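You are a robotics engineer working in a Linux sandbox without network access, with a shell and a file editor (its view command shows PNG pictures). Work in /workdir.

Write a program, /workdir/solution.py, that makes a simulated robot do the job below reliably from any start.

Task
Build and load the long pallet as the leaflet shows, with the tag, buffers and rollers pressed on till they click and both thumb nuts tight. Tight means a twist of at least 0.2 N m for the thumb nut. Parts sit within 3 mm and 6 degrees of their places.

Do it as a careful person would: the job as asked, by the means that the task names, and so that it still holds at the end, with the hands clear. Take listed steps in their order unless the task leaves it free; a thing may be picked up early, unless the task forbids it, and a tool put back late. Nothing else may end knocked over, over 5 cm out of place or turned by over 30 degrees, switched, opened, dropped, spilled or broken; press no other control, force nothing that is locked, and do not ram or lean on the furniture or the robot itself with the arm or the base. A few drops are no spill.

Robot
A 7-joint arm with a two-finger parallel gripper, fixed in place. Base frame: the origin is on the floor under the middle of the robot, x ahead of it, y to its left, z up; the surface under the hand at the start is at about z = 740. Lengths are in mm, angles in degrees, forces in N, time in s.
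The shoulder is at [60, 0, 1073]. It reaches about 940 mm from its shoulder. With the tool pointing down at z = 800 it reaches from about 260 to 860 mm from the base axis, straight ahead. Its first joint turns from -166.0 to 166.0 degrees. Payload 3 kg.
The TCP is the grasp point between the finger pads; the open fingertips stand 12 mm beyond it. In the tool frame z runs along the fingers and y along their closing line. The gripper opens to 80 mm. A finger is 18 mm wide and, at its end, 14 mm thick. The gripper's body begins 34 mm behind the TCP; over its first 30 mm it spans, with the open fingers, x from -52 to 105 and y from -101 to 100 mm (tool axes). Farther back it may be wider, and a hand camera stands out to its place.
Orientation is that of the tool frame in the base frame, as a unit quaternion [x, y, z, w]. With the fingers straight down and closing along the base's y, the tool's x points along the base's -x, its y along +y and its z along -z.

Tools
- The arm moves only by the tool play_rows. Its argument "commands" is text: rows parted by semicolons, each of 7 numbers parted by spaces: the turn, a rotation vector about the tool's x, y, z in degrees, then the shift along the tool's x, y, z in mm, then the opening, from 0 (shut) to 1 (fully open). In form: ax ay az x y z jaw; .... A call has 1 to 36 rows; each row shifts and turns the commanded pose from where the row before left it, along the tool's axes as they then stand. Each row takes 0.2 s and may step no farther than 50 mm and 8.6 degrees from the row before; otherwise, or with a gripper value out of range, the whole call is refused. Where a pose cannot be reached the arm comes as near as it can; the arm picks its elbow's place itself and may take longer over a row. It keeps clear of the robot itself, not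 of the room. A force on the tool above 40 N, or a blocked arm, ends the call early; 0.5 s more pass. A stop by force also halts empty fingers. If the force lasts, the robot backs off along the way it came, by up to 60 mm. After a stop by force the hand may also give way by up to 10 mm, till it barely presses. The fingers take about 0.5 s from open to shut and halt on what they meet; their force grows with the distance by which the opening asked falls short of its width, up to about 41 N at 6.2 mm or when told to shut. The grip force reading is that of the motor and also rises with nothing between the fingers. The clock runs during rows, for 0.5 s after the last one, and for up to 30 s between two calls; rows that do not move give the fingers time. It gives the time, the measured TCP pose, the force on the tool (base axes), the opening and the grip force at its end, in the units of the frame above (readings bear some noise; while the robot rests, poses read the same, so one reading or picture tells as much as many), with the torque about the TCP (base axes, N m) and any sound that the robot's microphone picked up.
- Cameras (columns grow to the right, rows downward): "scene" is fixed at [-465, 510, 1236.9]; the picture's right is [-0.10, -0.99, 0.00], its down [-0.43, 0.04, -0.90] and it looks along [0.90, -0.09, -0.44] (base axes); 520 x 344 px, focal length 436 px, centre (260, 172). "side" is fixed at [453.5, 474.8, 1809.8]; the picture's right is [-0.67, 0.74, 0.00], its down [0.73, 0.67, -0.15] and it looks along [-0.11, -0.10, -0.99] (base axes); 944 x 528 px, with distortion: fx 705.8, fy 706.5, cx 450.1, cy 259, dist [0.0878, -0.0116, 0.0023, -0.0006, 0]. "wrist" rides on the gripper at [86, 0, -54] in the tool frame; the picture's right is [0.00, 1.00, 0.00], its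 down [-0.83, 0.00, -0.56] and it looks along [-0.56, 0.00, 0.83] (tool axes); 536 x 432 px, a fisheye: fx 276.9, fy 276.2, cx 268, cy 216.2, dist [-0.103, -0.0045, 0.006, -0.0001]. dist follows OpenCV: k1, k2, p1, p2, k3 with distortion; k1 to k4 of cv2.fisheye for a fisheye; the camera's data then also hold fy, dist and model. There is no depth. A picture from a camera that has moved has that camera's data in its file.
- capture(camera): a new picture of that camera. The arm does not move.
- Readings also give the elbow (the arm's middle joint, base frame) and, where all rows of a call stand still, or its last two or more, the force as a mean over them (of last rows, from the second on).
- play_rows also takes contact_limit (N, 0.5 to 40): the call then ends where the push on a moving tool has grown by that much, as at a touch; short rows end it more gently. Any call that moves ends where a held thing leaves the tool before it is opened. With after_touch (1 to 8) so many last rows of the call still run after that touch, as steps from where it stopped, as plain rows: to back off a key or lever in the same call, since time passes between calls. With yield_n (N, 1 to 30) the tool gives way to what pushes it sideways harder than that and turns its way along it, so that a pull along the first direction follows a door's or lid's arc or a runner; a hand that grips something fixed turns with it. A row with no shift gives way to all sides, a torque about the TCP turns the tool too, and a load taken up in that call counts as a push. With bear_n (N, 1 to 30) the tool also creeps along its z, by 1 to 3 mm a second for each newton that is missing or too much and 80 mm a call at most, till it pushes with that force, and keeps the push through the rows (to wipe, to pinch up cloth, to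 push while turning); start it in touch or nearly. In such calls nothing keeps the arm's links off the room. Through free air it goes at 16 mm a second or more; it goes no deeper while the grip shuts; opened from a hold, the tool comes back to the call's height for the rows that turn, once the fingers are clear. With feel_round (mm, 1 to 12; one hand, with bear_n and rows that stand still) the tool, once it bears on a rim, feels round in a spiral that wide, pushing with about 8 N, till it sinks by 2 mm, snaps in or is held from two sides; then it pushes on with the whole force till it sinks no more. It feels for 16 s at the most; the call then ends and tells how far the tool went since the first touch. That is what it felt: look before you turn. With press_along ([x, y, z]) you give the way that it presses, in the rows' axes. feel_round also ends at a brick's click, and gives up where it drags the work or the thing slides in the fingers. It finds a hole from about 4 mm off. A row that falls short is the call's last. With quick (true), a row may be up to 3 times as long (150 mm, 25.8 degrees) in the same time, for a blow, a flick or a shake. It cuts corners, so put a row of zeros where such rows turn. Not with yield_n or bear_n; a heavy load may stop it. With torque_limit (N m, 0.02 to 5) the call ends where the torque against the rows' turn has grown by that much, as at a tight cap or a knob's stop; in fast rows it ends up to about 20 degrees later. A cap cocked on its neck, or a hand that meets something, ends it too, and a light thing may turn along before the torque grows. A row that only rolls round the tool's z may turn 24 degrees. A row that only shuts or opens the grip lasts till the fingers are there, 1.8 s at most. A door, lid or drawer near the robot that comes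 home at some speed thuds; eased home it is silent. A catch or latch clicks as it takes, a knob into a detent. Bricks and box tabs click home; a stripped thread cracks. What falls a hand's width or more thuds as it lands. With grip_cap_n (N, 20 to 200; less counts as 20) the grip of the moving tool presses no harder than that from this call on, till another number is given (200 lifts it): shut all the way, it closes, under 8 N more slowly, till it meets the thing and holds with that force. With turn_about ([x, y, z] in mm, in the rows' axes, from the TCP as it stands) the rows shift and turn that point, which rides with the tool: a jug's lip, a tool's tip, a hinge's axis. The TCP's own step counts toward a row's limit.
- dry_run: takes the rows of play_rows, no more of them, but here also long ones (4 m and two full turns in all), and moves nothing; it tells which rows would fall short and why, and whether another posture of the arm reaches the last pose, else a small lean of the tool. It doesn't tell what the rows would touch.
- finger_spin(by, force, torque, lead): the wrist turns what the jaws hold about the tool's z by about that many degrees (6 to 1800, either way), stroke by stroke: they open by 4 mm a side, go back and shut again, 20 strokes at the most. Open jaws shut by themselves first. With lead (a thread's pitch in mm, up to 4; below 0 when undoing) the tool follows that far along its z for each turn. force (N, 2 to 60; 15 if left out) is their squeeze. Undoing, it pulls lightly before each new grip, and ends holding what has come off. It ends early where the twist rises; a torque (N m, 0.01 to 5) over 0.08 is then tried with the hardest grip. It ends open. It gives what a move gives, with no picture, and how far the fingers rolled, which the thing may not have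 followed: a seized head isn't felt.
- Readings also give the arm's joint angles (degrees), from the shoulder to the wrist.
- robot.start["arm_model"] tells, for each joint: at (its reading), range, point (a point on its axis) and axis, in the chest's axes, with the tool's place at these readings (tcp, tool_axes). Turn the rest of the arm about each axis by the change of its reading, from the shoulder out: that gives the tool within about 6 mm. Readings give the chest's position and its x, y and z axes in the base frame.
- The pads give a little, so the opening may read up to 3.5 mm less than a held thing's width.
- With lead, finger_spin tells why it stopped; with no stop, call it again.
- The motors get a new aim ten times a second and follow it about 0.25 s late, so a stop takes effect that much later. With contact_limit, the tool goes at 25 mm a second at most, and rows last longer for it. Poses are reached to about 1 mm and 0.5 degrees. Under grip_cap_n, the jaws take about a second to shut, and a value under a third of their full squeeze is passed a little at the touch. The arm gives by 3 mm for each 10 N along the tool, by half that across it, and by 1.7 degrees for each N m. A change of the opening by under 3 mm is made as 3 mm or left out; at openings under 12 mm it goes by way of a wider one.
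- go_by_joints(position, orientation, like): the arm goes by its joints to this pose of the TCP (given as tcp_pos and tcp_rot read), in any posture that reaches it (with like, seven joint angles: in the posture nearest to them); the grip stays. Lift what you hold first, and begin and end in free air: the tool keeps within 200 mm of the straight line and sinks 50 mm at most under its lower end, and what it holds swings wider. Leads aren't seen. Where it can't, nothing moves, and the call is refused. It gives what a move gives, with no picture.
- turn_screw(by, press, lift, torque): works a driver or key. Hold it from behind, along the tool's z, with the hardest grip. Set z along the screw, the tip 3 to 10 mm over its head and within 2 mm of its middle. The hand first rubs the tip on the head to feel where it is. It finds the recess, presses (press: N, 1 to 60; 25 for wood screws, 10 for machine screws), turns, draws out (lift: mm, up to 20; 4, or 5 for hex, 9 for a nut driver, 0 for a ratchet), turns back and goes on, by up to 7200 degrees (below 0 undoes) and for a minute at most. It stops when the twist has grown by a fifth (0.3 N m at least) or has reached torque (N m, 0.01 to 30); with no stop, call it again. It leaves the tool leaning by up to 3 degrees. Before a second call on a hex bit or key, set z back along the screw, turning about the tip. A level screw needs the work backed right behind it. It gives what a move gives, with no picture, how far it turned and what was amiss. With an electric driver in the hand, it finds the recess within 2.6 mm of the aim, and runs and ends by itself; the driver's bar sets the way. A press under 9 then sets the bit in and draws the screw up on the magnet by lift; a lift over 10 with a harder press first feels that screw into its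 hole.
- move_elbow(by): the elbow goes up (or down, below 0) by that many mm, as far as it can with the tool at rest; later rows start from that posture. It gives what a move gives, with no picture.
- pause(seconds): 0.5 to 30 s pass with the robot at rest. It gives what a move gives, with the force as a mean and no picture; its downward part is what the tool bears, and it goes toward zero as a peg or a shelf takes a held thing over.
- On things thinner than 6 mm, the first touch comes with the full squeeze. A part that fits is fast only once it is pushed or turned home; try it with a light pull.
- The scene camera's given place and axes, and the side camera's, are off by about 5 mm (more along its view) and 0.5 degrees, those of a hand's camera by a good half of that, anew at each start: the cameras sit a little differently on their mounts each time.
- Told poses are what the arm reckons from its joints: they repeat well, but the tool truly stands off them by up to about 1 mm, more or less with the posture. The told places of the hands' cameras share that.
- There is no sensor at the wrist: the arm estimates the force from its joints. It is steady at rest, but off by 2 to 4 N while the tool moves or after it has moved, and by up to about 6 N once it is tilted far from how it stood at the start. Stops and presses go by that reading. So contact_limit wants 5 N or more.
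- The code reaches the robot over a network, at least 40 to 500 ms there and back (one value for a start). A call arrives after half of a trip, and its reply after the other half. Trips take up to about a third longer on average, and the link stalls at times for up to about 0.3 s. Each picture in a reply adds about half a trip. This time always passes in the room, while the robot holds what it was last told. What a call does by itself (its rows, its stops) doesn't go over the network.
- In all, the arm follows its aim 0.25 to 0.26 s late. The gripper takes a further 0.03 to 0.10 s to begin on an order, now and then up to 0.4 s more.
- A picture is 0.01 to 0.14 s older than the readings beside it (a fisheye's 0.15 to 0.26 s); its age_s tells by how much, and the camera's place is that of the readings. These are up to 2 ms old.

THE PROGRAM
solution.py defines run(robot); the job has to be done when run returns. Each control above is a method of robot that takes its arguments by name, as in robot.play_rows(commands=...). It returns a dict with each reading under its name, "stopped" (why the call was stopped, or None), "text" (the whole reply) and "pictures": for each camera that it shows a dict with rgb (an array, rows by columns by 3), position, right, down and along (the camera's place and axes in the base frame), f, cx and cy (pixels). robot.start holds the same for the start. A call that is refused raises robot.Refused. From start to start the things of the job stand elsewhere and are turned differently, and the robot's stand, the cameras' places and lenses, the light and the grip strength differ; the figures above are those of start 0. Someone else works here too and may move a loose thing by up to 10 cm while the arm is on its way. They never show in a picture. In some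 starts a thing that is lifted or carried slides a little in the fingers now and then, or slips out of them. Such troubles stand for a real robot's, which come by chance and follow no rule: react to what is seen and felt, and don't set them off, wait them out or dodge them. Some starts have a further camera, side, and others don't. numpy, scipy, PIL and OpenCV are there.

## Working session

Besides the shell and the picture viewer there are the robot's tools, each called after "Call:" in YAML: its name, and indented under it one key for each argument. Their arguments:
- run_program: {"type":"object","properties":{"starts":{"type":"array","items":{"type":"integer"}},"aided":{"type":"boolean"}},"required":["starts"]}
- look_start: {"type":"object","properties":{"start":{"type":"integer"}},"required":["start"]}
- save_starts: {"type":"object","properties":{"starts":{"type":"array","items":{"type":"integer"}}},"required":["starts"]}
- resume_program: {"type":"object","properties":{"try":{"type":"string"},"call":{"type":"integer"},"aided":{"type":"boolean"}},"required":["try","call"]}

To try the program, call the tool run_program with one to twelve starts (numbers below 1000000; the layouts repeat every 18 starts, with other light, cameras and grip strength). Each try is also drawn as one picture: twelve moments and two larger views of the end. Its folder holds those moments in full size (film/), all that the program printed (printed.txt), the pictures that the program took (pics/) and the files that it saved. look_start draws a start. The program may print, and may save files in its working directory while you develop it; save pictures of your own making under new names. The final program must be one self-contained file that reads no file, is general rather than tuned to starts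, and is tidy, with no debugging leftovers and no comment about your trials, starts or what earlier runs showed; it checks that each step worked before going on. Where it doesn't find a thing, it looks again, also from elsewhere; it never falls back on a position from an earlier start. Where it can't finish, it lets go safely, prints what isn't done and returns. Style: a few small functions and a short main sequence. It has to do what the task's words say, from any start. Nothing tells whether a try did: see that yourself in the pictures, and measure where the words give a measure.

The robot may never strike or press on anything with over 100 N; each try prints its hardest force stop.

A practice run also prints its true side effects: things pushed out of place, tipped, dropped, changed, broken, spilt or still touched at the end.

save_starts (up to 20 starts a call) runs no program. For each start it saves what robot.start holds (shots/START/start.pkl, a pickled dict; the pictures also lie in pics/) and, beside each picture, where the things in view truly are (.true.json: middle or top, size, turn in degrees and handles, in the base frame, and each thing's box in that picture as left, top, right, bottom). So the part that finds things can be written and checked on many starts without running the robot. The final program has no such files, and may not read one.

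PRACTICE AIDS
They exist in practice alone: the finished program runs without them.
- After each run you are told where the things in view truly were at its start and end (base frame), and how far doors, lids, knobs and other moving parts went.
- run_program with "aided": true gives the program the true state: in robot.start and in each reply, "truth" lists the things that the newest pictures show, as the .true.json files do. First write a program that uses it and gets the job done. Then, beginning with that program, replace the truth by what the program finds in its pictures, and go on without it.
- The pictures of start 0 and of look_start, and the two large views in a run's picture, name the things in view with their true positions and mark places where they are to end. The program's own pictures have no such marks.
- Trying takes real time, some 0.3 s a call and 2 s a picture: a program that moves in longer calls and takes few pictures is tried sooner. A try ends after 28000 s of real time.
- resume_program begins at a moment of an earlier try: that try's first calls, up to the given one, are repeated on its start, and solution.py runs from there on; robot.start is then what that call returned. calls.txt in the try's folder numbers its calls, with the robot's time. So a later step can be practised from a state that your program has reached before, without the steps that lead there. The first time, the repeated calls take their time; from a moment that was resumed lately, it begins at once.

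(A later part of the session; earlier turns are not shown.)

```bash
cd /workdir && cat src/55_bench.py
```

```text
# ---------------------------------------------------------------- what lies on the bench

@dataclass(eq=False)
class Part:
    kind: Kind
    pose: np.ndarray
    in_stand: bool = False
    seat: tuple = None  # its place on the pallet, once it sits there
    views: tuple = ()
    quality: float = 0.5  # how well it fitted the views in which it was found
    fallen: bool = False  # it may lie anyhow, not just flat on the ground

    def outline(self):
        return self.kind.shape.plus(self.kind.stand) if self.in_stand else self.kind.shape

    def middle(self):
        return at(self.pose, self.kind.shape.middle())

    def tilt(self):
        angle = angle_between(self.pose[:3, 2], UP)
        return min(angle, 180 - angle) if self.kind.flips else angle

    def overlaps(self, other):
        sizes = [min(p.kind.shape.size()[:2]) for p in (self, other)]
        return norm(self.middle() - other.middle()) < max(sum(sizes) / 2.5, 12)

    def within(self, other):
        """Whether much of it lies where the other part is."""
        core = 0.7 * at(self.pose, self.kind.shape.edges[:, :3]) + 0.3 * self.middle()
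        return other.outline().contains(at(inv(other.pose), core)).mean() > 0.4

    def turned_over(self):
        return replace(self, pose=self.pose @ self.kind.shape.flip())

    def patterned(self, view):
        """Above 0 if the view shows a pattern on its top, below 0 if it shows the top to be blank."""
        length, width, height = self.kind.shape.size()
        patch = grid(np.linspace(-0.3, 0.3, 21) * length, np.linspace(-0.3, 0.3, 21) * width, [height])[:, :, 0]
        rgb, shown = view.onto(at(self.pose, patch))
        facing = np.cos(np.radians(angle_between(self.pose[:3, 2], view.eye[:3, 3] - at(self.pose, patch[10, 10]))))
        return max(facing - 0.3, 0) * (np.log(rgb[shown].sum(1) + 30).std() - 0.07) if shown.mean() > 0.5 else 0

    def oriented(self, views, believed):
        """The part, or the same turned over: as the pattern on its top shows or else as it was believed to point."""
        def evidence(part):
            return self.kind.pattern * sum(map(part.patterned, views)) + 0.005 * part.pose[:3, 2] @ believed
        return max([self, self.turned_over()], key=evidence) if self.kind.even else self


def resting(shape, turn):
    """The pose of the shape turned so, with its middle over the origin and its lowest point at z = 0."""
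    T = frame(turn=turn)
    return shifted(T, -np.r_[at(T, shape.middle())[:2], at(T, shape.corners())[:, 2].min()])


def ground(points, grow=0.0):
    """The height of the table, the board or the plate under points given in the pallet's frame."""
    on_board = (np.abs(points[..., :2] - BOARD_MIDDLE) < np.divide(BOARD_SIZE, 2) + grow).all(-1)
    on_plate = (np.abs(points[..., :2]) < np.divide(PLATE_SIZE, 2) + grow).all(-1)
    return np.where(on_plate, 0.0, np.where(on_board, BOARD_TOP, TABLE_TOP))


def fill(image, points, value):
    """Paints the convex hull of points given as (row, column)."""
    cv2.fillConvexPoly(image, cv2.convexHull(np.round(points[:, 1::-1] * 16).astype(np.int32)), value, shift=4)
    return image


def blob(size):
    return cv2.getStructuringElement(cv2.MORPH_ELLIPSE, (size, size))


class Terrain:
    """How high everything stands: a map with millimetre cells, in the pallet's frame."""
    CORNER, SIZE = np.array([-800, -450]), (1600, 900)

    def __init__(self, pallet, things):
        self.pallet, self.to_map = pallet, frame((*-self.CORNER, 0)) @ inv(pallet)
        heights = np.full(self.SIZE, TABLE_TOP, np.float32)
        solids = [at(self.to_map @ pose, corners) for shape, pose in things for _, _, corners in shape.solids]
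        for corners in sorted(solids, key=lambda c: c[:, 2].max()):
            fill(heights, corners, corners[:, 2].max())
        self.near, self.wide = cv2.dilate(heights, blob(3)), cv2.dilate(heights, blob(11))
        self.clear = cv2.distanceTransform((np.abs(heights - BOARD_TOP) < 1).astype(np.uint8), cv2.DIST_L2, 3)

    def under(self, heights, points):
        """The map's values at points given in its own frame."""
        i, j = (np.clip(np.rint(points[..., k]).astype(int), 0, self.SIZE[k] - 1) for k in (0, 1))
        return heights[i, j]

    def room(self, heights, poses, points):
        """For each pose, how far the lowest of the points that ride on it stays over the map."""
        placed = (at(self.to_map @ pose, points) for pose in poses)
        return np.array([(p[:, 2] - self.under(heights, p)).min() for p in placed])


def likeness(tints, tint):
    """How far colours speak for this tint rather than for the board's or the table's, from 0 to 1."""
    def near(t):
        hue = 0.028 + 0.2 * np.hypot(t[0], t[1])
        return np.exp(-0.5 * (((tints - t) / (hue, hue, 0.4)) ** 2).sum(-1))
    own = near(tint)
    return own / (own + 0.02 + sum(near(t) for t in (BOARD_TINT, TABLE_TINT) if t != tint))


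def is_table(tints):
    return norm(tints[..., :2] - TABLE_TINT[:2], axis=-1) < 0.08


def footprint(shape, T, cell):
    """A filter that takes the mean under the shape less most of the mean just round it."""
    half = int(norm(shape.size()) / 2 / cell) + 5
    inside = fill(np.zeros((2 * half + 1,) * 2, np.uint8), at(T, shape.corners()) / cell + half, 1)
    ring = cv2.dilate(inside, np.ones((9, 9))) - cv2.dilate(inside, np.ones((3, 3)))
    return (inside / inside.sum() - 0.7 * ring / ring.sum()).astype(np.float32)


def peaks(score, least, count):
    found = np.argwhere((score >= cv2.dilate(score, np.ones((11, 11)))) & (score > least))
    return sorted(map(tuple, found), key=lambda i: -score[i])[:count]


def showing(views, part):
    """The two nearest views that show the part."""
    shown = [v for v in views if v.shows(at(inv(v.eye), [part.middle()]))[0]]
    return sorted(shown, key=lambda v: norm(v.eye[:3, 3] - part.middle()))[:2]


class Mosaic:
    """The bench's colours from above, in the pallet's frame, put together from several views."""
    CELL = 2.0

    def __init__(self, bench, views):
        eyes = at(inv(bench.pallet), [v.eye[:3, 3] for v in views])
        low, high = (eyes - 1.3 * eyes[:, 2:] - 60).min(0), (eyes + 1.3 * eyes[:, 2:] + 60).max(0)
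        across, along = np.arange(low[0], high[0], self.CELL), np.arange(max(low[1], -300), high[1], self.CELL)
        self.points = grid(across, along, [0])[:, :, 0]
        self.points[..., 2] = np.maximum(ground(self.points), BOARD_TOP) + 10
        self.eyes = eyes
        total, weights = 0, 0
        for view, eye in zip(views, eyes):
            rgb, shown = view.onto(at(bench.pallet, self.points))
            weight = shown * (200 / norm(self.points - eye, axis=2)) ** 8
            total, weights = total + weight[..., None] * rgb, weights + weight
        self.shown = weights > 0
        self.tints = bench.tints(total / (weights[..., None] + 1e-12))

    def spots(self, i, j):
        """Where a part that shows in this cell may lie: on the board or the plate, or lower down on the table."""
        point = self.points[i, j]
        sight = point - min(self.eyes, key=lambda eye: norm(eye - point))
        lower = point + sight * (TABLE_TOP - BOARD_TOP) / sight[2]
        inner = np.divide(BOARD_SIZE, 2) - 3
        upper = np.clip(point[:2], BOARD_MIDDLE - inner, BOARD_MIDDLE + inner)
        return [upper] * int(norm(upper - point[:2]) < 12) + [lower[:2]] * int(ground(lower) == TABLE_TOP)

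    def likeness(self, tint):
        return (likeness(self.tints, tint) * self.shown).astype(np.float32)


class Bench:
    """What is known of the pallet, the parts and the things round them."""

    def __init__(self, pallet, views, close=()):
        self.pallet = pallet
        self.parts = []
        self.stands = []  # (shape, pose) of the holders that have been emptied
        self.doubted = []  # what looked like a part and was none
        front = at(pallet, grid(np.arange(-150, 151, 10), np.arange(-130, -85, 10), [BOARD_TOP])[:, :, 0])
        self.white = np.median(np.vstack([rgb[shown] for rgb, shown in (v.onto(front) for v in views)]), 0)
        mosaic = Mosaic(self, views)
        table = (is_table(mosaic.tints) & mosaic.shown).astype(np.float32)
        self.table_edge = mosaic.points[0, np.argmax(table.sum(0) > 0.4 * mosaic.shown.sum(0) + 1), 1]
        self.fixtures = [(BOARD, pallet), self.find_leaflet(views), self.find_heaps(mosaic, table)]
        self.take_stock(views)
        self.first_views, self.first_parts = [*views, *close], [replace(part) for part in self.parts]

    def tints(self, rgb):
        f = np.log((rgb + 8) / (self.white + 8))
        return np.stack([f[..., 0] - f[..., 1], f[..., 2] - f[..., 1], f[..., 1]], -1)

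    def things(self, without=None):
        return [(PALLET, self.pallet)] + [(p.outline(), p.pose) for p in self.parts if p is not without]

    def terrain(self, without=None):
        return Terrain(self.pallet, self.things(without) + self.fixtures + self.stands)

    def relocate(self, views):
        """Follows the pallet, with what sits on it, in case it has been pushed."""
        seated = [p for p in self.parts if p.seat]
        covers = [(p.kind.shape, p.pose) for p in seated]
        pallet, _ = max((fit(views, PALLET, self.pallet @ frame((x, y, 0)), (8, 8, 0.01, 0.01, 0.01, 3),
                             (12, 9, 6, 4, 3, 2, 1.5), covers) for x, y in [(0, 0), *disc(20, n=6)]), key=second)
        if PALLET.apart(pallet, self.pallet) > 1.5:
            for part in seated:
                part.pose = pallet @ inv(self.pallet) @ part.pose
            self.pallet = pallet

    def find_leaflet(self, views):
        """The leaflet behind the board, as a staircase of boxes."""
        width, height = LEAFLET_SIZE
        along, up = np.linspace(-0.5, 0.5, 11) * (width - 12), range(15, 100, 20)
        inner = [(x, 3, 0) for x in along] + [(x, y, 0) for x in along[[0, -1]] for y in up]
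        outer = [(x, -3, 0) for x in along] + [(x, y, 0) for x in (-width / 2 - 6, width / 2 + 6) for y in up]
        lean = frame(turn=(90 - LEAFLET_LEAN, 0, 0))

        def best(places):
            feet = [self.pallet @ frame((x, y, TABLE_TOP), (0, 0, yaw)) for x, y, yaw in places]
            points, score = np.array([at(foot @ lean, inner + outer) for foot in feet]), 0
            for rgb, shown in (view.onto(points) for view in views):
                table = (is_table(self.tints(rgb)) - 0.5) * shown
                score = score + table[:, len(inner):].sum(1) - table[:, :len(inner)].sum(1)
            return places[score.argmax()], feet[score.argmax()]

        place, _ = best(grid(np.arange(-250, 251, 14), np.arange(105, 200, 6), np.arange(-9, 10, 3)).reshape(-1, 3))
        _, foot = best(place + grid(np.arange(-12, 13, 4), np.arange(-6, 7, 2), np.arange(-3, 4)).reshape(-1, 3))
        stairs = Shape(1000)
        for y, z in at(lean, [(0, s, 0) for s in range(10, height + 10, 10)])[:, 1:]:
            stairs.prism(rect(width + 8, 260 - 2 * y, 0, 125), 0, z)
        return stairs, foot

    def find_heaps(self, mosaic, table):
        """Big things on the table beside the board."""
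        x, y = mosaic.points[..., 0], mosaic.points[..., 1]
        beside = (np.abs(x) > BOARD_SIZE[0] / 2 + 5) & (y > self.table_edge + 20) & mosaic.shown
        other = (beside & (cv2.blur(table, (5, 5)) < 0.3)).astype(np.uint8)
        big = cv2.morphologyEx(other, cv2.MORPH_OPEN, blob(33))
        inward = cv2.distanceTransform(big, cv2.DIST_L2, 3)[::5, ::5] * mosaic.CELL
        heaps = Shape(1000)
        for (x, y, _), depth in zip(mosaic.points[::5, ::5][inward > 0], inward[inward > 0]):
            heaps.prism(rect(10, 10, x, y), TABLE_TOP, TABLE_TOP + min(15 + depth, 55))
        return heaps, self.pallet

    def colouring(self, part, view):
        """How far the view has the part's colour within its outline, and how far just round it."""
        corners = [view.pixels(at(inv(view.eye) @ part.pose, c))[:, ::-1] for _, _, c in part.outline().solids]
        inside = np.zeros(view.rgb.shape[:2], np.uint8)
        for c in corners:
            fill(inside, c, 1)
        ring = cv2.dilate(inside, np.ones((11, 11))) - cv2.dilate(inside, np.ones((5, 5)))
        return [likeness(self.tints(view.rgb[zone > 0]), part.kind.tint).sum() / max(zone.sum(), 1)
                for zone in (inside, ring)]

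    def settled(self, part):
        """The pose near the part's own in which it comes to rest on the ground."""
        pose, slopes = inv(self.pallet) @ part.pose, grid(*[np.arange(-12, 13) / 12] * 2).reshape(-1, 2)
        for steepest in (0.3, 0.04):
            middle, points = at(pose, part.kind.shape.middle()), at(pose, part.kind.shape.edges[:, :3])
            points = points[points[:, 2] < points[:, 2].min() + 14][::2]
            rises = (ground(points) - points[:, 2] - steepest * slopes @ (points - middle)[:, :2].T).max(1)
            best = np.argmin(rises + 0.3 * steepest * norm(slopes, axis=1))
            turn = np.degrees(steepest * np.cross(np.r_[slopes[best], 0], UP))
            pose = frame(middle + rises[best] * UP, turn) @ frame(-middle) @ pose
        return self.pallet @ pose

    def refine(self, part, views, aslant=False):
        """How well the part fits the views, and the part as fitted: resting on the ground, or else aslant."""
        spread = (6, 6, 4, 8, 8, 12) if aslant else (6, 6, 0.02, 0.02, 0.02, 12)
        for reaches in ((7, 5, 3), (2, 1.5)):
            start = part.pose if aslant or part.in_stand else self.settled(part)
            pose, quality = fit(views, part.outline(), start, spread, reaches, self.things())
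            part = replace(part, pose=pose, views=tuple(views))
        within, around = np.transpose([self.colouring(part, view) for view in views])
        return quality * np.mean(np.minimum(1, 1.6 * within) * (1 - 0.8 * around)), part

    def polish(self, part, views, shifts=(5, 10)):
        """Refines the part from starting poses all round its own."""
        best = self.refine(part, views)
        for shift in shifts:
            part = best[1]
            for k, (x, y) in enumerate(disc(2 * shift, n=6)):
                pose = frame(part.middle() + (x, y, 0), (0, 0, 4 * (k % 3 - 1))) @ frame(-part.middle()) @ part.pose
                best = max(best, self.refine(replace(part, pose=pose), views), key=first)
        return best

    def lying(self, kind, spot, yaw, turn):
        """Parts of that kind that rest on the side given by the turn, at a spot in the pallet's frame."""
        foot = self.pallet @ frame((*spot[:2], ground(spot)), (0, 0, yaw))
        one_sided = not kind.even and 0 < norm(turn) < 180
        return [Part(kind, foot @ spin(back) @ resting(kind.shape, turn)) for back in (0, 180)[:1 + one_sided]]

    def guesses(self, kind, mosaic, free):
        """Parts of this kind, lying in any way, where the colours speak for one."""
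        like = mosaic.likeness(kind.tint)
        for turn in ((0, 0, 0), *kind.rests):
            in_stand = kind.stand is not None and not any(turn)
            shape = kind.stand if in_stand else kind.shape
            yaws = [0] if kind.is_round and turn[1] % 180 == 0 else range(0, 180, 10)
            filters = [footprint(shape, spin(yaw) @ resting(kind.shape, turn), mosaic.CELL) for yaw in yaws]
            scores = np.array([cv2.filter2D(like, -1, f) for f in filters])
            for i, j in peaks(scores.max(0) * free, 0.25, len(kind.seats) + 4):
                for spot in mosaic.spots(i, j):
                    for part in self.lying(kind, spot, yaws[scores[:, i, j].argmax()], turn):
                        yield replace(part, in_stand=in_stand)

    def lacks(self, kind):
        return sum(p.kind is kind for p in self.parts) < len(kind.seats)

    def seated(self, seat):
        return next((p for p in self.parts if p.seat == seat), None)

    def free_seat(self, kind):
        return min(kind.seats, key=lambda seat: self.seated(seat) is not None)

    def doubts(self, part):
        return sum(p.kind is part.kind and p.overlaps(part) for p in self.doubted)

    def candidates(self, views):
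        """What may be one of the parts that are lacking, the likeliest first."""
        mosaic, terrain, found = Mosaic(self, views), Terrain(self.pallet, self.things() + self.fixtures), []
        tops = terrain.under(terrain.near, mosaic.points[..., :2] - terrain.CORNER)
        x, y = mosaic.points[..., 0], mosaic.points[..., 1]
        free = (tops < ground(mosaic.points) + 8) & (y > self.table_edge + 5) & (np.abs(x) < 580)
        for kind in filter(self.lacks, STEPS):
            for guess in self.guesses(kind, mosaic, free):
                nearest = showing(views, guess)
                if nearest:
                    quality, part = self.refine(guess, nearest)
                    quality, part = self.polish(part, nearest, [5]) if 0.15 < quality < 0.55 else (quality, part)
                    found.append(replace(part, quality=quality))
        found = [part for part in found if part.quality > 0.28 and self.doubts(part) < 3]
        return sorted(found, key=lambda p: -p.quality * (1.4 if p.tilt() < 25 else 1) * 0.6 ** self.doubts(p))

    def review(self, views):
        """Forgets the loose parts that aren't where they were."""
        for part in [p for p in self.parts if p.seat is None and showing(views, p)]:
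            self.parts.remove(part)
            quality, found = self.refine(part, showing(views, part))
            if quality > 0.7 * part.quality and not part.fallen:
                self.parts.append(found)

    def take_stock(self, views):
        """Finds the parts that are lacking by their colours and outlines."""
        for part in self.candidates(views):
            if self.lacks(part.kind) and not any(map(part.overlaps, self.parts)):
                quality, part = self.polish(part, part.views)
                self.parts.append(replace(part, quality=quality))

    def examine(self, part, view):
        """The part as a close view shows it, or None if it isn't there."""
        if part.fallen:
            pose, quality = fit([view], part.kind.shape, part.pose, (2, 2, 0.3, 1, 1, 3), covers=self.things())
            return replace(part, pose=pose).oriented([view], pose[:3, 2]) if quality > 0.5 * part.quality else None
        quality, found = self.polish(part, [view])
        if quality < 0.6 and not part.in_stand:
            spot = at(inv(self.pallet), found.middle())
            others = [self.refine(p, [view]) for turn in ((0, 0, 0), *part.kind.rests) if part.kind.rests
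                      for yaw in range(0, 180, 30) for p in self.lying(part.kind, spot, yaw, turn)]
            others += [self.refine(p, [view, *part.views], aslant=True) for p in (found, part)]
            quality, found = max([(1.25 * quality, found), *others], key=first)
        return found.oriented([view], part.pose[:3, 2]) if quality > 0.3 else None

    def astray(self, part, views):
        """How the views show the part to sit, if that is clearly not as it should. Else None."""
        shape, covers = part.kind.shape, self.things(without=part)
        _, proper = fit(views, shape, part.pose, (0.3, 0.3, 0.7, 1, 1, 0.5), (3, 2, 1.5), covers, self.pallet)
        rises = np.arange(0, part.kind.mouth - at(inv(self.pallet), part.pose[:3, 3])[2] + 3, 4)
        pose, quality = max((fit(views, shape, shifted(part.pose, rise * UP), (1, 1, 3, 10, 10, 2), (7, 5, 3, 2, 1.5),
                                 covers, self.pallet) for rise in rises), key=second)
        if proper < 0.2 or (quality > 1.25 * proper and shape.apart(pose, part.pose) > 3):
            return Part(part.kind, pose, quality=quality, fallen=True)
        return None
```

```bash
cd /workdir && cat src/60_plan.py; cat dev/story.py dev/trace.py dev/rec.py
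```

```text
# ---------------------------------------------------------------- planning how to take and set a part

PLAYS, PLAY_COSTS = np.array([14, 8, 4.5]), (0, 1, 3)  # how much wider than the part the fingers come down
TIP_HEIGHTS = (1, 2.5, 6, 9.5, 14, 19.5)  # of the fingertips over the lowest point of a part
RELEASE = 5.0  # how far they open to let go
LEANS = np.array([hand_pose((0, 0, 0), 0, lean) for lean in range(-50, 51, 5)])  # with which a part may be set down
HAND_FEET = np.array([at(T, HAND)[:, 2].min() for T in LEANS])


@dataclass(eq=False)
class Hold:
    """A way to hold a part."""
    part: Part
    held: np.ndarray  # the part's pose in the tool's frame
    width: float
    cost: float
    sense: int = 1  # -1 where the fingers press outward
    grazes: bool = False  # the fingertips come so low that they have to feel for the ground
    opening: float = 80.0

    def tool(self, pose=None):
        """The tool's pose that has the part at this pose, or where it lies."""
        return (self.part.pose if pose is None else pose) @ inv(self.held)


@lru_cache(None)
def finger_skin(opening):
    return finger_shape(opening).skin(5)


def pose_costs(poses, opening, terrain, finger_terrain):
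    """How awkward each tool pose is; infinite where the arm doesn't reach it or the hand would touch something."""
    spare, turn = slack(poses), YAW_PLAY - np.abs(wound(poses))
    cost = np.maximum(25 - spare, 0) / 8 + np.maximum(40 - turn, 0) / 20 + (lean_of(poses) / 20) ** 2
    cost[(spare < 7) | (turn < 5) | (norm(wrist_from_shoulder(poses)[:, :2], axis=1) < 260)] = np.inf
    fingers = finger_skin(round(opening))
    for heights, points, least, easy in ((finger_terrain.near, fingers, 0.5, 0), (terrain.wide, HAND, 3, 15),
                                         (finger_terrain.wide, fingers, -99, 0)):
        able = np.isfinite(cost)
        room = terrain.room(heights, poses[able], points)
        cost[able] += np.where(room < least, np.inf, np.clip(easy - room, 0, 12) / 6)
    return cost


def grip_frames(part, for_seat):
    """Poses fixed in the part whose y is a line that the fingers may close on, and the height of its waist in each."""
    kind, level = part.kind, (part.turned_over() if part.kind.flips and part.pose[2, 2] < 0 else part).pose
    if kind.is_round:
        level = level @ spin(bearing(level[2, :2]))
    frames = [(level @ spin(azimuth), kind.waist) for azimuth in range(0, 360, 15 if kind.is_round else 90)]
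    ends = [level @ spin(azimuth) @ frame(kind.shape.middle(), END) for azimuth in range(0, 360, 90)]
    end = max(ends, key=lambda pose: pose[2, 2])
    return frames if for_seat or kind.is_long() else frames + [(end, 0), (end @ spin(180), 0)]


def grasp_for(core, pitch, floors):
    """The tool's pose on the middle of some lines of points in a part, but with the fingertips over the floors.

    Also tells how many points of a line then lie between the pads.
    """
    grasp = frame(core.mean((0, 1)), (0, pitch, 0)) @ DOWN
    for up, height in floors * 2:
        grasp[:3, 3] += up * max(0, height - (at(grasp, [(-9, 0, FINGERTIP), (9, 0, FINGERTIP)]) @ up).min())
    x, _, z = at(inv(grasp), core).T
    return grasp, np.sum((np.abs(x) < 9) & (-7 < z) & (z < FINGERTIP - 0.3), axis=0).max()


def holds(part, for_seat):
    """All ways to hold the part, to fit it or just to set it down."""
    kind = part.kind
    for pose, waist in grip_frames(part, for_seat):
        corners, up = at(inv(pose) @ part.pose, kind.shape.corners()), pose[2, :3] * (1, 0, 1)
        (length, width, _), foot, top = np.ptp(corners, axis=0).round(), corners[:, 2].min(), corners[:, 2].max()
        if width > 50 or norm(up) < 0.92:
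            continue
        up, upright = up / norm(up), bearing(up[[2, 0]])
        span = 8 * int((length / 72 if for_seat else length / 16 - 1.5) * kind.is_long())
        for pitch, offset in product(np.arange(-60, 61, 5) + 5 * round(upright / 5), range(-span, span + 1, 8)):
            if for_seat and abs(pitch) > kind.most_lean():
                continue
            lines = offset + np.array([-1.5, 1.5]) * (not kind.is_round)
            core, last = grid(lines, [0], np.arange(foot + waist + 0.5, top))[:, 0], None
            floor = (UP, foot + (kind.tip if for_seat else 2.5))
            if abs(pitch) > 110:
                floor = (np.sign(np.sin(np.radians(pitch))) * np.eye(3)[0], 2.5 - length / 2)
            for height in TIP_HEIGHTS[int(np.ptp(corners @ up) > 12):]:
                floors = [(up, (corners @ up).min() + height)] + [floor] * int(for_seat or not 75 < abs(pitch) <= 110)
                grasp, bite = grasp_for(core, pitch, floors)
                if bite >= 5 and not np.array_equal(grasp, last):
                    cost = max(10 - bite, 0) / 2 + abs(offset) / 12 + max(18 - length, 0) / 4 * (not kind.is_round)
                    yield Hold(part, inv(pose @ grasp) @ part.pose, width, cost, grazes=height < 2)
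                last = grasp


def nest_holds(block):
    """Ways to hold a block from within its nest, for where there is no room or reach to grip it across."""
    for yaw, lean in product((90, -90), range(-45, 46, 5)):
        grasp = hand_pose((0, 0, 0), yaw, lean)
        tips = at(grasp, [(-9, 0, FINGERTIP), (9, 0, FINGERTIP)])
        lowest = tips[:, 2].min()
        grasp[:3, 3] = 0, -tips[tips[:, 2] < lowest + 4, 1].mean(), NEST_FLOOR + 1.5 - lowest
        yield Hold(block, inv(grasp), 61, 0, sense=-1, grazes=True)


def pickable(ways, now, terrain, finger_terrain):
    """Those of the holds that the hand can take, with what that costs."""
    found = []
    for width, sense in {(hold.width, hold.sense) for hold in ways}:
        alike = [hold for hold in ways if (hold.width, hold.sense) == (width, sense)]
        poses, openings = np.array([hold.tool() for hold in alike]), width + sense * PLAYS
        costs = np.array([pose_costs(poses, opening, terrain, finger_terrain) for opening in openings]).T + PLAY_COSTS
        found += [replace(hold, cost=hold.cost + c.min() + turn / 120, opening=openings[c.argmin()])
                  for hold, c, turn in zip(alike, costs, np.abs(wound(poses) - wound(now)))]
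    return [hold for hold in found if hold.cost < np.inf]


def seat_poses(hold, seat, terrain):
    """The tool poses that have the held part on that seat, and their costs."""
    poses = np.array([hold.tool(terrain.pallet @ frame(seat) @ turn) for turn in hold.part.kind.turns()])
    lean = lean_of(poses)
    return poses, np.where(lean < hold.part.kind.most_lean() + 12, (lean / 15) ** 2, np.inf)


def rest_costs(hold):
    """For each of the LEANS, how bad it is to set the held part down so. Upright is best and upside down worst."""
    kind, up = hold.part.kind, (LEANS @ hold.held)[:, 2, :3]
    sideways = norm(up[:, :2], axis=1) if kind.is_round else np.abs(up[:, :2]).max(1)
    askew = np.degrees(np.arccos(np.maximum(np.abs(up[:, 2]), sideways).clip(max=1)))
    side = np.where(sideways > np.abs(up[:, 2]), 1, 2 * (up[:, 2] < 0) * (not kind.flips))
    if kind.stand:
        costs = np.where(askew < np.choose(side, (5, 28, 0)), askew / 2, np.inf)
    else:
        costs = np.where(askew < 28, askew / 2 + 40 * side, np.inf)
    foot = (up @ kind.shape.corners().T).min(1) + (LEANS @ hold.held)[:, 2, 3]
    return np.where(HAND_FEET > foot + 3, costs + (lean_of(LEANS) / 20) ** 2, np.inf)


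def spare_poses(hold, terrain):
    """Tool poses that set the held part on a free spot, and their costs."""
    shape, costs = hold.part.kind.shape, rest_costs(hold)
    spots = grid(np.arange(-320, 321, 20), np.arange(-150, 31, 15), [BOARD_TOP]).reshape(-1, 3)
    spots = spots[norm((at(terrain.pallet, spots) - SHOULDER)[:, :2], axis=1) < 770]
    all_poses, all_costs = np.zeros((0, 4, 4)), np.zeros(0)
    for k, yaw in product(np.argsort(costs)[:3], range(0, 360, 30)):
        if costs[k] < np.inf:
            tool = spin(yaw) @ LEANS[k]
            points = at(tool @ hold.held, np.vstack([shape.edges[::5, :3], shape.corners()]))
            tool[:3, 3] = -np.r_[at(tool @ hold.held, shape.middle())[:2], points[:, 2].min()]
            clear = terrain.under(terrain.clear, spots[:, None, :2] + points[:, :2] + tool[:2, 3] - terrain.CORNER)
            clear = clear.min(1)
            poses = terrain.pallet @ np.array([shifted(tool, spot) for spot in spots[clear > 8]]).reshape(-1, 4, 4)
            way = norm(poses[:, :3, 3] - hold.part.middle(), axis=1)
            all_poses = np.vstack([all_poses, poses])
            all_costs = np.r_[all_costs, costs[k] + np.maximum(30 - clear[clear > 8], 0) / 5 + way / 100]
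    best = np.argsort(all_costs)[:400]
    return all_poses[best], all_costs[best]


def goals(hold, seat, now, terrain):
    """Costs and tool poses for putting the held part on the seat or, with no seat, on a free spot; the best first."""
    poses, costs = seat_poses(hold, seat, terrain) if seat else spare_poses(hold, terrain)
    costs = costs + pose_costs(poses, hold.width + RELEASE, terrain, terrain) + np.abs(wound(poses) - wound(now)) / 120
    return [(costs[k], poses[k]) for k in np.argsort(costs) if costs[k] < np.inf]


def ranked_holds(bench, part, seat, now):
    """The holds that the hand can take, each with the least that a plan with it costs; the best first."""
    ways = list(holds(part, seat is not None))
    if part.kind is BLOCK and seat is None and part.tilt() < 25:
        ways += nest_holds(part)
    ways = pickable(ways, now, bench.terrain(), bench.terrain(without=part))
    bounds = [(hold.cost + (0 if seat else rest_costs(hold).min()), hold) for hold in ways]
    return sorted((pair for pair in bounds if pair[0] < np.inf), key=first)


def plans(bench, part, seat, now):
    """A few good ways to bring the part to the seat or to a free spot, as (cost, hold, goal of the tool)."""
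    around, found = bench.terrain(without=part), []
    for bound, hold in ranked_holds(bench, part, seat, now):
        if len(found) > 5 and (seat is None or bound > min(map(first, found))):
            break
        found += [(hold.cost + cost, hold, goal) for cost, goal in goals(hold, seat, hold.tool(), around)[:1]]
    return found


def spare_goal(bench, hold, seat, now):
    """The tool's pose for setting the held part down, if it can be, where it is easy to take for the seat."""
    options = []
    for cost, goal in goals(hold, None, now, bench.terrain()):
        if len(options) < 16 and all(hold.part.kind.shape.apart(goal, other) > 25 for _, other in options):
            part = replace(hold.part, pose=goal @ hold.held)
            part.pose = bench.settled(part)
            onward = [c for c, _, _ in plans(bench, part, seat, goal)]
            onward = onward or [c + 30 for c, _ in ranked_holds(bench, part, None, goal)]
            options.append((cost + min(onward, default=200), goal))
    return min(options, key=first, default=(0, None))[1]


def drags(bench, part, now):
    """Ways to draw the part aside under the shut fingers, as (cost, the tool's pose on the part, shift)."""
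    around, points = bench.terrain(without=part), at(part.pose, part.kind.shape.skin(3))
    top = points[points[:, 2] > points[:, 2].max() - 1].mean(0) + FINGERTIP * UP
    for way in np.c_[disc(2, n=12), np.zeros(12)]:
        steps = np.outer(range(0, 37, 6), way)
        poses = np.array([hand_pose(top + ahead * way, yaw, lean)
                          for ahead, yaw, lean in product((-4, 0, 5), range(0, 360, 30), (0, 15))])
        costs = np.max([pose_costs(shifted(poses, step), 0, around, around) for step in steps], axis=0)
        moved = replace(part, pose=shifted(part.pose, steps[-1]))
        onward = min(map(first, ranked_holds(bench, moved, None, now)), default=100 + 10 * way @ part.pose[:3, 2])
        blocked = around.room(around.near, map(frame, steps[1:]), points).min() < -2
        yield costs.min() + onward + 60 * blocked, poses[costs.argmin()], steps[-1]
import sys,re,glob
f=glob.glob('/workdir/runs/%s*/notes.txt'%sys.argv[1])[0];a,b=int(sys.argv[2]),int(sys.argv[3]);c=0;out=''
pat=sys.argv[4] if len(sys.argv)>4 else 'DONE|GAVE|IDENT|DROP|ASTRAY|TROUBLE|SET|PRESS|SPIN|WRING|plan .* MOVE|.*SHIFTED|PALLET'
for l in open(f):
    m=re.match(r' #(\d+)',l)
    if m: c=int(m[1]);continue
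    if a<=c<=b and re.match(pat,l) and 'line_up dropped' not in l:
        l=re.sub(r'\s+',' ',l.strip()).replace('TROUBLE in ','!').replace('[ ','[').replace(' ]',']')
        print('%d %s'%(c,l[:100]),end='\n' if re.match('DONE|GAVE',l) else ' | ')
print()

def _trace(cls,name,fmt):
    f=getattr(cls,name)
    def g(self,*a,**k):
        pre=getattr(getattr(self,'hold',None),'held',None)
        try: r=f(self,*a,**k)
        except Trouble as e:
            if not getattr(e,'noted',0): note('TROUBLE in',name,e);e.noted=1
            raise
        s=fmt(self,r,pre,*a,**k)
        if s: note(s)
        return r
    setattr(cls,name,g)
_G={}
def _loc(b,p): return at(inv(b.pallet),p.middle()).round(1)
def _ch(s,r,pre,parts,seat):
    h=r[0]
    if h is None: return 'NOWAY %s at %s'%(parts[0].kind.name,_loc(s.bench,parts[0]))
    return 'plan %s %s cost %.1f lean %d wound %d open %d at %s tilt %d'%(h.part.kind.name,seat if r[1] else 'MOVE',h.cost,lean_of(h.tool()),wound(h.tool()),h.opening,_loc(s.bench,h.part),h.part.tilt())
_trace(Worker,'choose',_ch)
_trace(Bench,'examine',lambda s,r,pre,p,v:'examined None' if r is None else 'examined %s tilt %d'%(r.middle()-p.middle(),r.tilt()))
_trace(Bench,'take_stock',lambda s,r,pre,v:'STOCK '+' '.join('%s(%d,%d)%.2f%s'%(p.kind.name[:3],*_loc(s,p)[:2],p.quality,'/%d'%p.tilt() if p.tilt()>5 else '') for p in s.parts if p.seat is None)+' LACKS '*any(map(s.lacks,STEPS)))
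_trace(Bench,'astray',lambda s,r,pre,p,v:'sits %s'%p.kind.name if r is None else 'ASTRAY %s %s tilt %d'%(p.kind.name,r.middle()-p.middle(),r.tilt()))
def _si(s,r,pre):
    h=s.hold;m=h.part.kind.shape.middle()
    return 'sight pallet %s'%at(inv(s.bench.pallet),r[:3,3])+('' if h.held is pre else ' SHIFTED %s %s'%(at(h.held,m)-at(pre,m),turn_of(h.held@inv(pre))))
_trace(Worker,'sight',_si)
def _lu(s,r,pre,seat): _G['goal']=r;_G['name']=s.hold.part.kind.name;return 'lined %s lean %d'%(_off(s.arm),lean_of(r))
def _off(arm):
    g=_G['goal'];d=(arm.pose-g)[:3,3];x=g[:3,0]*(1,1,0);x/=norm(x);return np.array([d@x,d@g[:3,1],d[2]]).round(1)
_trace(Worker,'line_up',_lu)
_trace(Arm,'push',lambda s,r,pre,by,force,step=0:'I %s push%d %s'%(_G['name'],force,_off(s)) if 'goal' in _G else '')
_trace(Arm,'feel',lambda s,r,pre,w,force:'I %s FEEL%d %s'%(_G['name'],w,_off(s)))
_trace(Worker,'insert',lambda s,r,pre,seat:_G.pop('goal') is None and '')
_trace(Worker,'recover',lambda s,r,pre:'recovered')
_trace(Worker,'set_down',lambda s,r,pre:'SET DOWN at %s'%_loc(s.bench,s.bench.parts[-1]))
_trace(Worker,'press',lambda s,r,pre,k,seat,f:'PRESS %s %d clicks %d'%(k.name,f,s.arm.clicks))
_trace(Arm,'screw',lambda s,r,pre,by:'SPIN %s'%(r,))
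_trace(Worker,'wring',lambda s,r,pre:'WRING %s'%r)
_trace(Changes,'spots',lambda s,r,pre:'spots %s %s'%(s.kind.name,np.round(r).tolist()))
_trace(Changes,'identify',lambda s,r,pre,spot,close:'IDENT %s at %s tilt %d trust %.2f'%(r.kind.name,_loc(s.bench,r),r.tilt(),s.trust(r)))
_trace(Arm,'draw',lambda s,r,pre,by,force:'DRAG by %s'%by.round())
def _rl(s,r,pre,v):
    p=_G.setdefault('pallet0',s.pallet)
    return '' if p is s.pallet else 'PALLET at %s %s'%((inv(p)@s.pallet)[:3,3],turn_of(inv(p)@s.pallet))
_trace(Bench,'relocate',_rl)
_tstock=Bench.take_stock
def _ts(s,v): _G.setdefault('pallet0',s.pallet);return _tstock(s,v)
Bench.take_stock=_ts
_fs=fill_seat
def fill_seat(worker,kind,seat):
    _fs(worker,kind,seat);note('DONE',kind.name)
for _n in ('approach','pick','search','inspect','start','let_go','reach_nut'): _trace(Worker,_n,lambda *a,**k:_G.pop('goal',0) is None and '')


# ======== development only
import pickle, traceback
LIMIT=2600
PLAIN=('stopped','text','t','tcp_pos','tcp_rot','force','wrist_torque','gripper_width','grip_force','joint angles','elbow',"joints allow a turn about the tool's z of",'chest position','chest axes','truth','pictures','mean force','stops so far')
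class Recorder:
    def __init__(self, robot):
        self._r=robot; self.start=robot.start; self.Refused=robot.Refused; self.log=[];self.keep('start',{},robot.start)
    def keep(self,name,kw,r):
        self.log.append(name);self.t=r.get('t',getattr(self,'t',0))
        with open('log.pk','ab') as f: pickle.dump((name,kw,{k:v for k,v in r.items() if k!='pictures'}),f)
    def __getattr__(self, name):
        f=getattr(self._r,name)
        def call(**kw):
            try: r=f(**kw)
            except Exception as e:
                self.keep(name,kw,{'refused':str(e)}); raise
            self.keep(name,kw,r)
            if self.t>LIMIT: raise SystemError('robot time is up')
            if name not in ('capture',):
                extra={k.replace('the tool went since the first touch','went'):v for k,v in r.items() if k not in PLAIN and not k.startswith('stopped')}
                opts=' '.join('%s=%s'%(k,np.round(v,2)) for k,v in kw.items() if k!='commands')
                stop=(r['stopped'] or '').replace('stopped in ','').replace('the force on the tool ','').split(';')[0].split(' (')[0][:70]
                note(' #%d'%(len(self.log)-1),name[:4],len(kw.get('commands','').split(';')),opts,'t',r.get('t'),r.get('tcp_pos'),'F',r.get('force'),'w',r.get('gripper_width'),stop,extra or '')
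            else: note(' #%d'%(len(self.log)-1),'capture')
            return r
        return call
def note(*a):
    with open('notes.txt','a') as f: print(*a,file=f)
def recorded(main):
    def run(robot):
        np.set_printoptions(suppress=True,linewidth=200,precision=2)
        rec=Recorder(robot)
        try: main(rec)
        finally:
            import resource;note('MEMORY',resource.getrusage(0).ru_maxrss>>10,'cpu',int(resource.getrusage(0).ru_utime))
    return run
```

```bash
cd /workdir && for s in 72 76 77 78 81 82 85 86 88; do echo "== $s $(tail -1 runs/019_start$s/notes.txt)"; python3 dev/story.py 019_start$s 0 9999 'GAVE|IDENT|DROP|ASTRAY|TROUBLE|SET|PRESS|plan .* MOVE|.*SHIFTED|PALLET|NOWAY'; done; echo; awk '/DONE thumb nut/{n++} n>=2' runs/019_start77/notes.txt | cut -c1-220 | head -60
```

```text
== 72 MEMORY 391 cpu 183
57 PRESS tag 28 clicks 1 | 257 plan nest block MOVE cost 0.1 lean 0 wound -70 open 47 at [-249.9 65.1 -9.2] tilt 0 | 260 plan nest block MOVE cost 0.0 lean 0 wound -70 open 47 at [-250.2 65.5 -9.2] tilt 0 | 271 SET DOWN at [-240.3 30.4 -9.4] | 347 plan thumb nut MOVE cost 3.8 lean 19 wound -11 open 40 at [273.8 114.5 -12.2] tilt 89 | 350 plan thumb nut MOVE cost 3.5 lean 20 wound -11 open 40 at [273.8 114.6 -12.2] tilt 90 | 359 SET DOWN at [280.3 32.3 -9.6] | 379 ASTRAY thumb nut [-0.18 2.6 4.89] tilt 3 | 382 !approach it was not where it had been seen | 417 IDENT thumb nut at [61.9 -29.2 19.8] tilt 179 trust 0.50 | 423 IDENT thumb nut at [62.3 28.8 19.7] tilt 0 trust 0.00 | 431 IDENT thumb nut at [-90.3 -3.2 14.2] tilt 120 trust 0.22 | 437 IDENT thumb nut at [-108.3 -145.7 6.2] tilt 87 trust 0.22 | 438 plan thumb nut MOVE cost 10.7 lean 49 wound -66 open 40 at [61.9 -29.2 19.8] tilt 179 | 441 plan thumb nut MOVE cost 8.5 lean 44 wound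 -42 open 40 at [61.7 -29.9 19.6] tilt 179 | 448 !pick the fingers did not close on it | 483 IDENT thumb nut at [61.6 -29.2 19.7] tilt 179 trust 0.53 | 489 IDENT thumb nut at [62.5 28.6 19.5] tilt 0 trust 0.00 | 495 IDENT thumb nut at [-90.1 -3.7 13.7] tilt 120 trust 0.20 | 501 IDENT thumb nut at [-105.3 -142.2 1.6] tilt 86 trust 0.23 | 504 plan thumb nut MOVE cost 8.6 lean 44 wound -72 open 40 at [61.6 -29.2 19.7] tilt 179 | 507 plan thumb nut MOVE cost 9.3 lean 45 wound 62 open 40 at [61.2 -29.8 19.6] tilt 179 | 510 plan thumb nut MOVE cost 8.6 lean 45 wound 68 open 40 at [61.6 -29.5 19.8] tilt 179 | 521 SET DOWN at [99.6 -121.2 -6.6] | 522 plan thumb nut MOVE cost 4.6 lean 30 wound 107 open 40 at [99.6 -121.2 -6.6] tilt 90 | 525 plan thumb nut MOVE cost 6.0 lean 34 wound 106 open 40 at [99.8 -119.1 -4.3] tilt 89 | 533 SET DOWN at [100.5 -119.9 -8.4] | 
== 76 MEMORY 458 cpu 158
57 PRESS tag 28 clicks 1 | 137 PRESS roller 28 clicks 5 | 194 sight pallet [-0.02 0.41 -0.] SHIFTED [-2.91 0.4 1.48] [-0.07 0.64 0.01] | 218 sight pallet [-0.15 0.11 0.07] SHIFTED [2.81 0. -3.93] [0.07 14.01 -0.01] | 275 plan nest block MOVE cost 4.1 lean 29 wound -73 open 47 at [-249.9 64.8 -9.2] tilt 0 | 278 plan nest block MOVE cost 4.1 lean 29 wound -73 open 47 at [-250.2 65.3 -9.2] tilt 0 | 288 SET DOWN at [0.9 -118.9 -9.] | 297 !line_up the part slipped out of the fingers | 332 IDENT nest block at [0.3 -118.7 -9.3] tilt 0 trust 0.60 | 363 !line_up the part slipped out of the fingers | 398 IDENT thumb nut at [356.8 54.5 -13.6] tilt 54 trust 0.73 | 399 plan thumb nut MOVE cost 3.2 lean 4 wound 59 open 40 at [356.8 54.5 -13.6] tilt 54 | 402 plan thumb nut MOVE cost 1.8 lean 4 wound 58 open 40 at [357.3 54.6 -13.3] tilt 54 | 411 SET DOWN at [300.7 31.1 -7.9] | 461 plan thumb nut MOVE cost 3.3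 lean 29 wound -26 open 40 at [326.3 -183.7 -12.2] tilt 89 | 464 plan thumb nut MOVE cost 3.1 lean 29 wound -26 open 40 at [326.1 -184.9 -12.2] tilt 89 | 472 !set_down the part slipped out of the fingers | 507 IDENT thumb nut at [322.1 -113.8 -5.8] tilt 50 trust 0.61 | 558 !line_up the part slipped out of the fingers | 593 IDENT blue strip at [-156.5 -185.6 -11.8] tilt 7 trust 0.58 | 
== 77 MEMORY 233 cpu 92
55 PRESS tag 28 clicks 1 | 232 plan nest block MOVE cost 0.2 lean 4 wound -68 open 47 at [-235.7 35.5 -9.2] tilt 0 | 235 plan nest block MOVE cost 0.1 lean 4 wound -68 open 47 at [-236.2 35.7 -9.2] tilt 0 | 248 SET DOWN at [-239.9 15.5 -8.9] | 272 plan nest block MOVE cost 2.4 lean 19 wound -70 open 47 at [-249.6 89.3 -9.2] tilt 0 | 275 plan nest block MOVE cost 2.3 lean 20 wound -70 open 47 at [-249.9 90. -9.2] tilt 0 | 288 SET DOWN at [-239.8 15.1 -9.] | 
== 78 MEMORY 233 cpu 81
56 PRESS tag 28 clicks 1 | 246 plan nest block MOVE cost 1.9 lean 9 wound -76 open 47 at [-240.6 71.5 -9.2] tilt 0 | 249 plan nest block MOVE cost 1.8 lean 9 wound -76 open 47 at [-241. 72. -9.2] tilt 0 | 260 SET DOWN at [-239.4 15. -8.9] | 
== 81 MEMORY 235 cpu 86
46 sight pallet [0.43 0.06 0.01] SHIFTED [-3.16 0.1 1.03] [0.04 0.25 0.] | 65 PRESS tag 28 clicks 1 | 130 PRESS roller 28 clicks 4 | 158 PRESS roller 28 clicks 5 | 281 plan nest block MOVE cost 3.8 lean 30 wound -66 open 47 at [-249.9 66.2 -9.2] tilt 0 | 284 plan nest block MOVE cost 3.6 lean 30 wound -65 open 47 at [-250. 65.4 -9.2] tilt 0 | 295 SET DOWN at [-239.1 -30.2 -9.] | 
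== 82 MEMORY 363 cpu 103
60 PRESS tag 28 clicks 1 | 69 !pick the fingers did not close on it | 105 IDENT buffer at [104.4 -85.5 -8.2] tilt 0 trust 0.65 | 184 PRESS roller 28 clicks 5 | 275 sight pallet [0.18 0.34 0.56] SHIFTED [-2.51 0.6 2.08] [-0.12 0.25 0.01] | 310 plan nest block MOVE cost 4.2 lean 29 wound -73 open 47 at [-250. 65.7 -9.2] tilt 0 | 313 plan nest block MOVE cost 4.1 lean 29 wound -73 open 47 at [-250.1 65.7 -9.2] tilt 0 | 325 SET DOWN at [-239.2 -45.1 -7.7] | 
== 85 MEMORY 235 cpu 91
56 PRESS tag 28 clicks 1 | 260 plan nest block MOVE cost 1.1 lean 20 wound -64 open 47 at [-235.8 84.4 -9.2] tilt 0 | 263 plan nest block MOVE cost 1.0 lean 20 wound -64 open 47 at [-236.2 84.6 -9.2] tilt 0 | 274 SET DOWN at [-240.4 15.5 -9.2] | 339 plan thumb nut MOVE cost 3.3 lean 29 wound -20 open 40 at [304.2 -182.4 -12.2] tilt 89 | 342 plan thumb nut MOVE cost 3.1 lean 29 wound -20 open 40 at [304.2 -183.8 -12.2] tilt 89 | 351 SET DOWN at [240.4 -119.6 -6.8] | 
== 86 MEMORY 388 cpu 174
62 PRESS tag 28 clicks 1 | 264 NOWAY nest block at [-249.8 65.2 -9.2] | 267 NOWAY nest block at [-250.3 65.7 -9.2] | 267 !approach there was no room to grip it | 302 IDENT nest block at [2.4 19.3 35.6] tilt 57 trust 0.21 | 308 IDENT nest block at [-95.6 35.3 7.7] tilt 174 trust 0.15 | 314 IDENT nest block at [-36.9 1.5 37.3] tilt 167 trust 0.25 | 320 IDENT nest block at [-16. -12.5 6.] tilt 156 trust 0.19 | 328 IDENT thumb nut at [313.9 99.1 -9.2] tilt 0 trust 0.76 | 347 plan nest block MOVE cost 7.8 lean 44 wound 110 open 47 at [-250. 65.6 -9.2] tilt 0 | 350 plan nest block MOVE cost 6.7 lean 44 wound 110 open 47 at [-250.2 65.2 -9.2] tilt 0 | 361 SET DOWN at [-240. -60. -9.1] | 440 !pick the fingers did not close on it | 480 IDENT thumb nut at [299.2 -86.3 -9.6] tilt 0 trust 0.70 | 
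== 88 MEMORY 238 cpu 88
59 PRESS tag 28 clicks 1 | 252 plan nest block MOVE cost 0.1 lean 0 wound -77 open 47 at [-250.1 64.8 -9.2] tilt 0 | 255 plan nest block MOVE cost 0.0 lean 0 wound -77 open 47 at [-250.2 65.3 -9.2] tilt 0 | 269 SET DOWN at [-240.4 30.3 -9.4] | 

DONE thumb nut
 #408 dry_ 6  t None None F None w None  {'every row is in reach': ''}
plan blue strip (0, 29, 12.0) cost 1.7 lean 15 wound -30 open 44 at [-323.1 -177.6  -13.5] tilt 15
 #409 play 13  t 1143.2 [115.9, 638.9, 794.9] F [-1.4, 0.0, 1.2] w 43.5  
 #410 capture
examined [-0.15  1.74 -0.41] tilt 18
 #411 dry_ 4  t None None F None w None  {'every row is in reach': ''}
plan blue strip (0, 29, 12.0) cost 2.5 lean 17 wound -32 open 44 at [-324.5 -176.5  -13.9] tilt 18
 #412 play 4  t 1146.5 [115.6, 649.1, 785.3] F [-1.8, -0.4, 1.7] w 43.5  
 #413 play 2  t 1147.8 [115.6, 648.1, 785.5] F [-1.9, -0.8, 1.2] w 43.5  
 #414 play 2  t 1149.1 [115.1, 647.3, 785.3] F [-1.4, 0.6, 0.4] w 43.5  
 #415 play 2  t 1150.4 [115.1, 647.2, 785.2] F [-1.3, 0.5, 0.3] w 43.5  
 #416 play 5 contact_limit=8 t 1152.3 [122.2, 649.5, 763.7] F [-1.0, -0.3, 2.6] w 43.5  
 #417 play 2  t 1154.3 [121.8, 649.3, 763.4] F [0.0, 1.8, 2.0] w 30.7  
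 #418 play 20  t 1159.5 [495.4, 564.3, 813.3] F [0.7, 0.2, 1.7] w 30.7  
 #419 capture
sight pallet [ 0.31 -0.53 -0.23]
 #420 play 2  t 1161.5 [495.6, 563.4, 803.8] F [0.6, -0.7, 3.1] w 30.7  
 #421 play 2  t 1162.8 [494.7, 563.6, 803.9] F [0.9, -0.6, 2.2] w 30.7  
lined [-0.1  0.1  6.9] lean 5
 #422 play 8 contact_limit=6 t 1165.4 [494.5, 564.4, 795.9] F [-1.2, 1.7, 3.0] w 29.8 row 8: changed by as much as was asked 
I blue strip push6 [-0.8 -0.3 -1.1]
 #423 play 2  t 1166.9 [494.5, 564.5, 795.9] F [-1.1, 1.7, 3.0] w 35.8  
 #424 play 4  t 1168.6 [494.4, 563.9, 831.2] F [-0.1, 1.1, 1.5] w 35.8  
 #425 capture
 #426 play 13  t 1172.8 [494.7, 550.0, 835.5] F [0.2, -0.4, 1.5] w 79.7  
 #427 capture
sits blue strip
DONE blue strip
 #428 dry_ 5  t None None F None w None  {'every row is in reach': ''}
plan orange strip (0, -29, 12.0) cost 1.5 lean 0 wound 9 open 44 at [-176.4 -146.7   -9.2] tilt 0
 #429 play 13  t 1177.5 [252.8, 557.0, 799.7] F [0.7, 0.8, 1.2] w 43.5  
 #430 capture
examined [ 1.41  2.28 -0.  ] tilt 0
 #431 dry_ 3  t None None F None w None  {'every row is in reach': ''}
plan orange strip (0, -29, 12.0) cost 1.0 lean 0 wound 10 open 44 at [-177.  -144.1   -9.2] tilt 0
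 #432 play 2  t 1180.3 [253.7, 559.2, 790.3] F [-0.2, 0.3, 1.2] w 43.5  
 #433 play 2  t 1181.6 [253.9, 560.4, 790.6] F [0.2, 0.2, 1.4] w 43.5  
 #434 play 2  t 1182.9 [254.4, 559.9, 790.6] F [0.3, 0.3, 1.2] w 43.5  
 #435 play 2  t 1184.3 [254.4, 559.9, 790.5] F [0.3, 0.3, 1.3] w 43.5  
 #436 play 5 contact_limit=8 t 1186.2 [253.3, 560.0, 767.9] F [0.8, 1.1, 2.6] w 43.5  
 #437 play 2  t 1187.7 [253.3, 560.0, 767.9] F [0.6, 0.7, 3.0] w 29.3  
 #438 play 15  t 1191.7 [459.8, 515.9, 814.0] F [0.4, 1.1, 2.1] w 29.3  
 #439 capture
sight pallet [-0.06 -0.54  0.01]
 #440 play 2  t 1193.6 [459.9, 515.9, 805.2] F [-0.1, 2.3, 2.2] w 29.3  
 #441 play 2  t 1194.9 [459.9, 515.9, 805.3] F [-0.3, 2.1, 2.1] w 29.3  
 #442 play 2  t 1196.3 [460.1, 517.0, 805.1] F [-0.4, 1.8, 1.8] w 29.3  
 #443 play 2  t 1197.6 [458.7, 516.9, 805.0] F [-0.3, 1.3, 3.0] w 29.3  
lined [-1.1  0.5  7.9] lean 0
 #444 play 9 contact_limit=6 t 1200.0 [459.6, 516.8, 797.4] F [0.9, 0.6, 2.9] w 29.3 row 8: changed by as much as was asked 
I orange strip push6 [-0.4 -0.1  0.3]
 #445 play 2  t 1201.5 [459.2, 516.6, 797.3] F [1.6, -0.3, 2.2] w 35.3  
 #446 play 4  t 1203.3 [458.7, 515.9, 832.4] F [-0.2, 1.7, 2.0] w 35.3  
 #447 capture
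 #448 play 12  t 1207.2 [453.3, 509.1, 835.6] F [0.7, -0.5, 0.9] w 79.9  
 #449 capture
sits orange strip
DONE orange strip
 #450 capture
```

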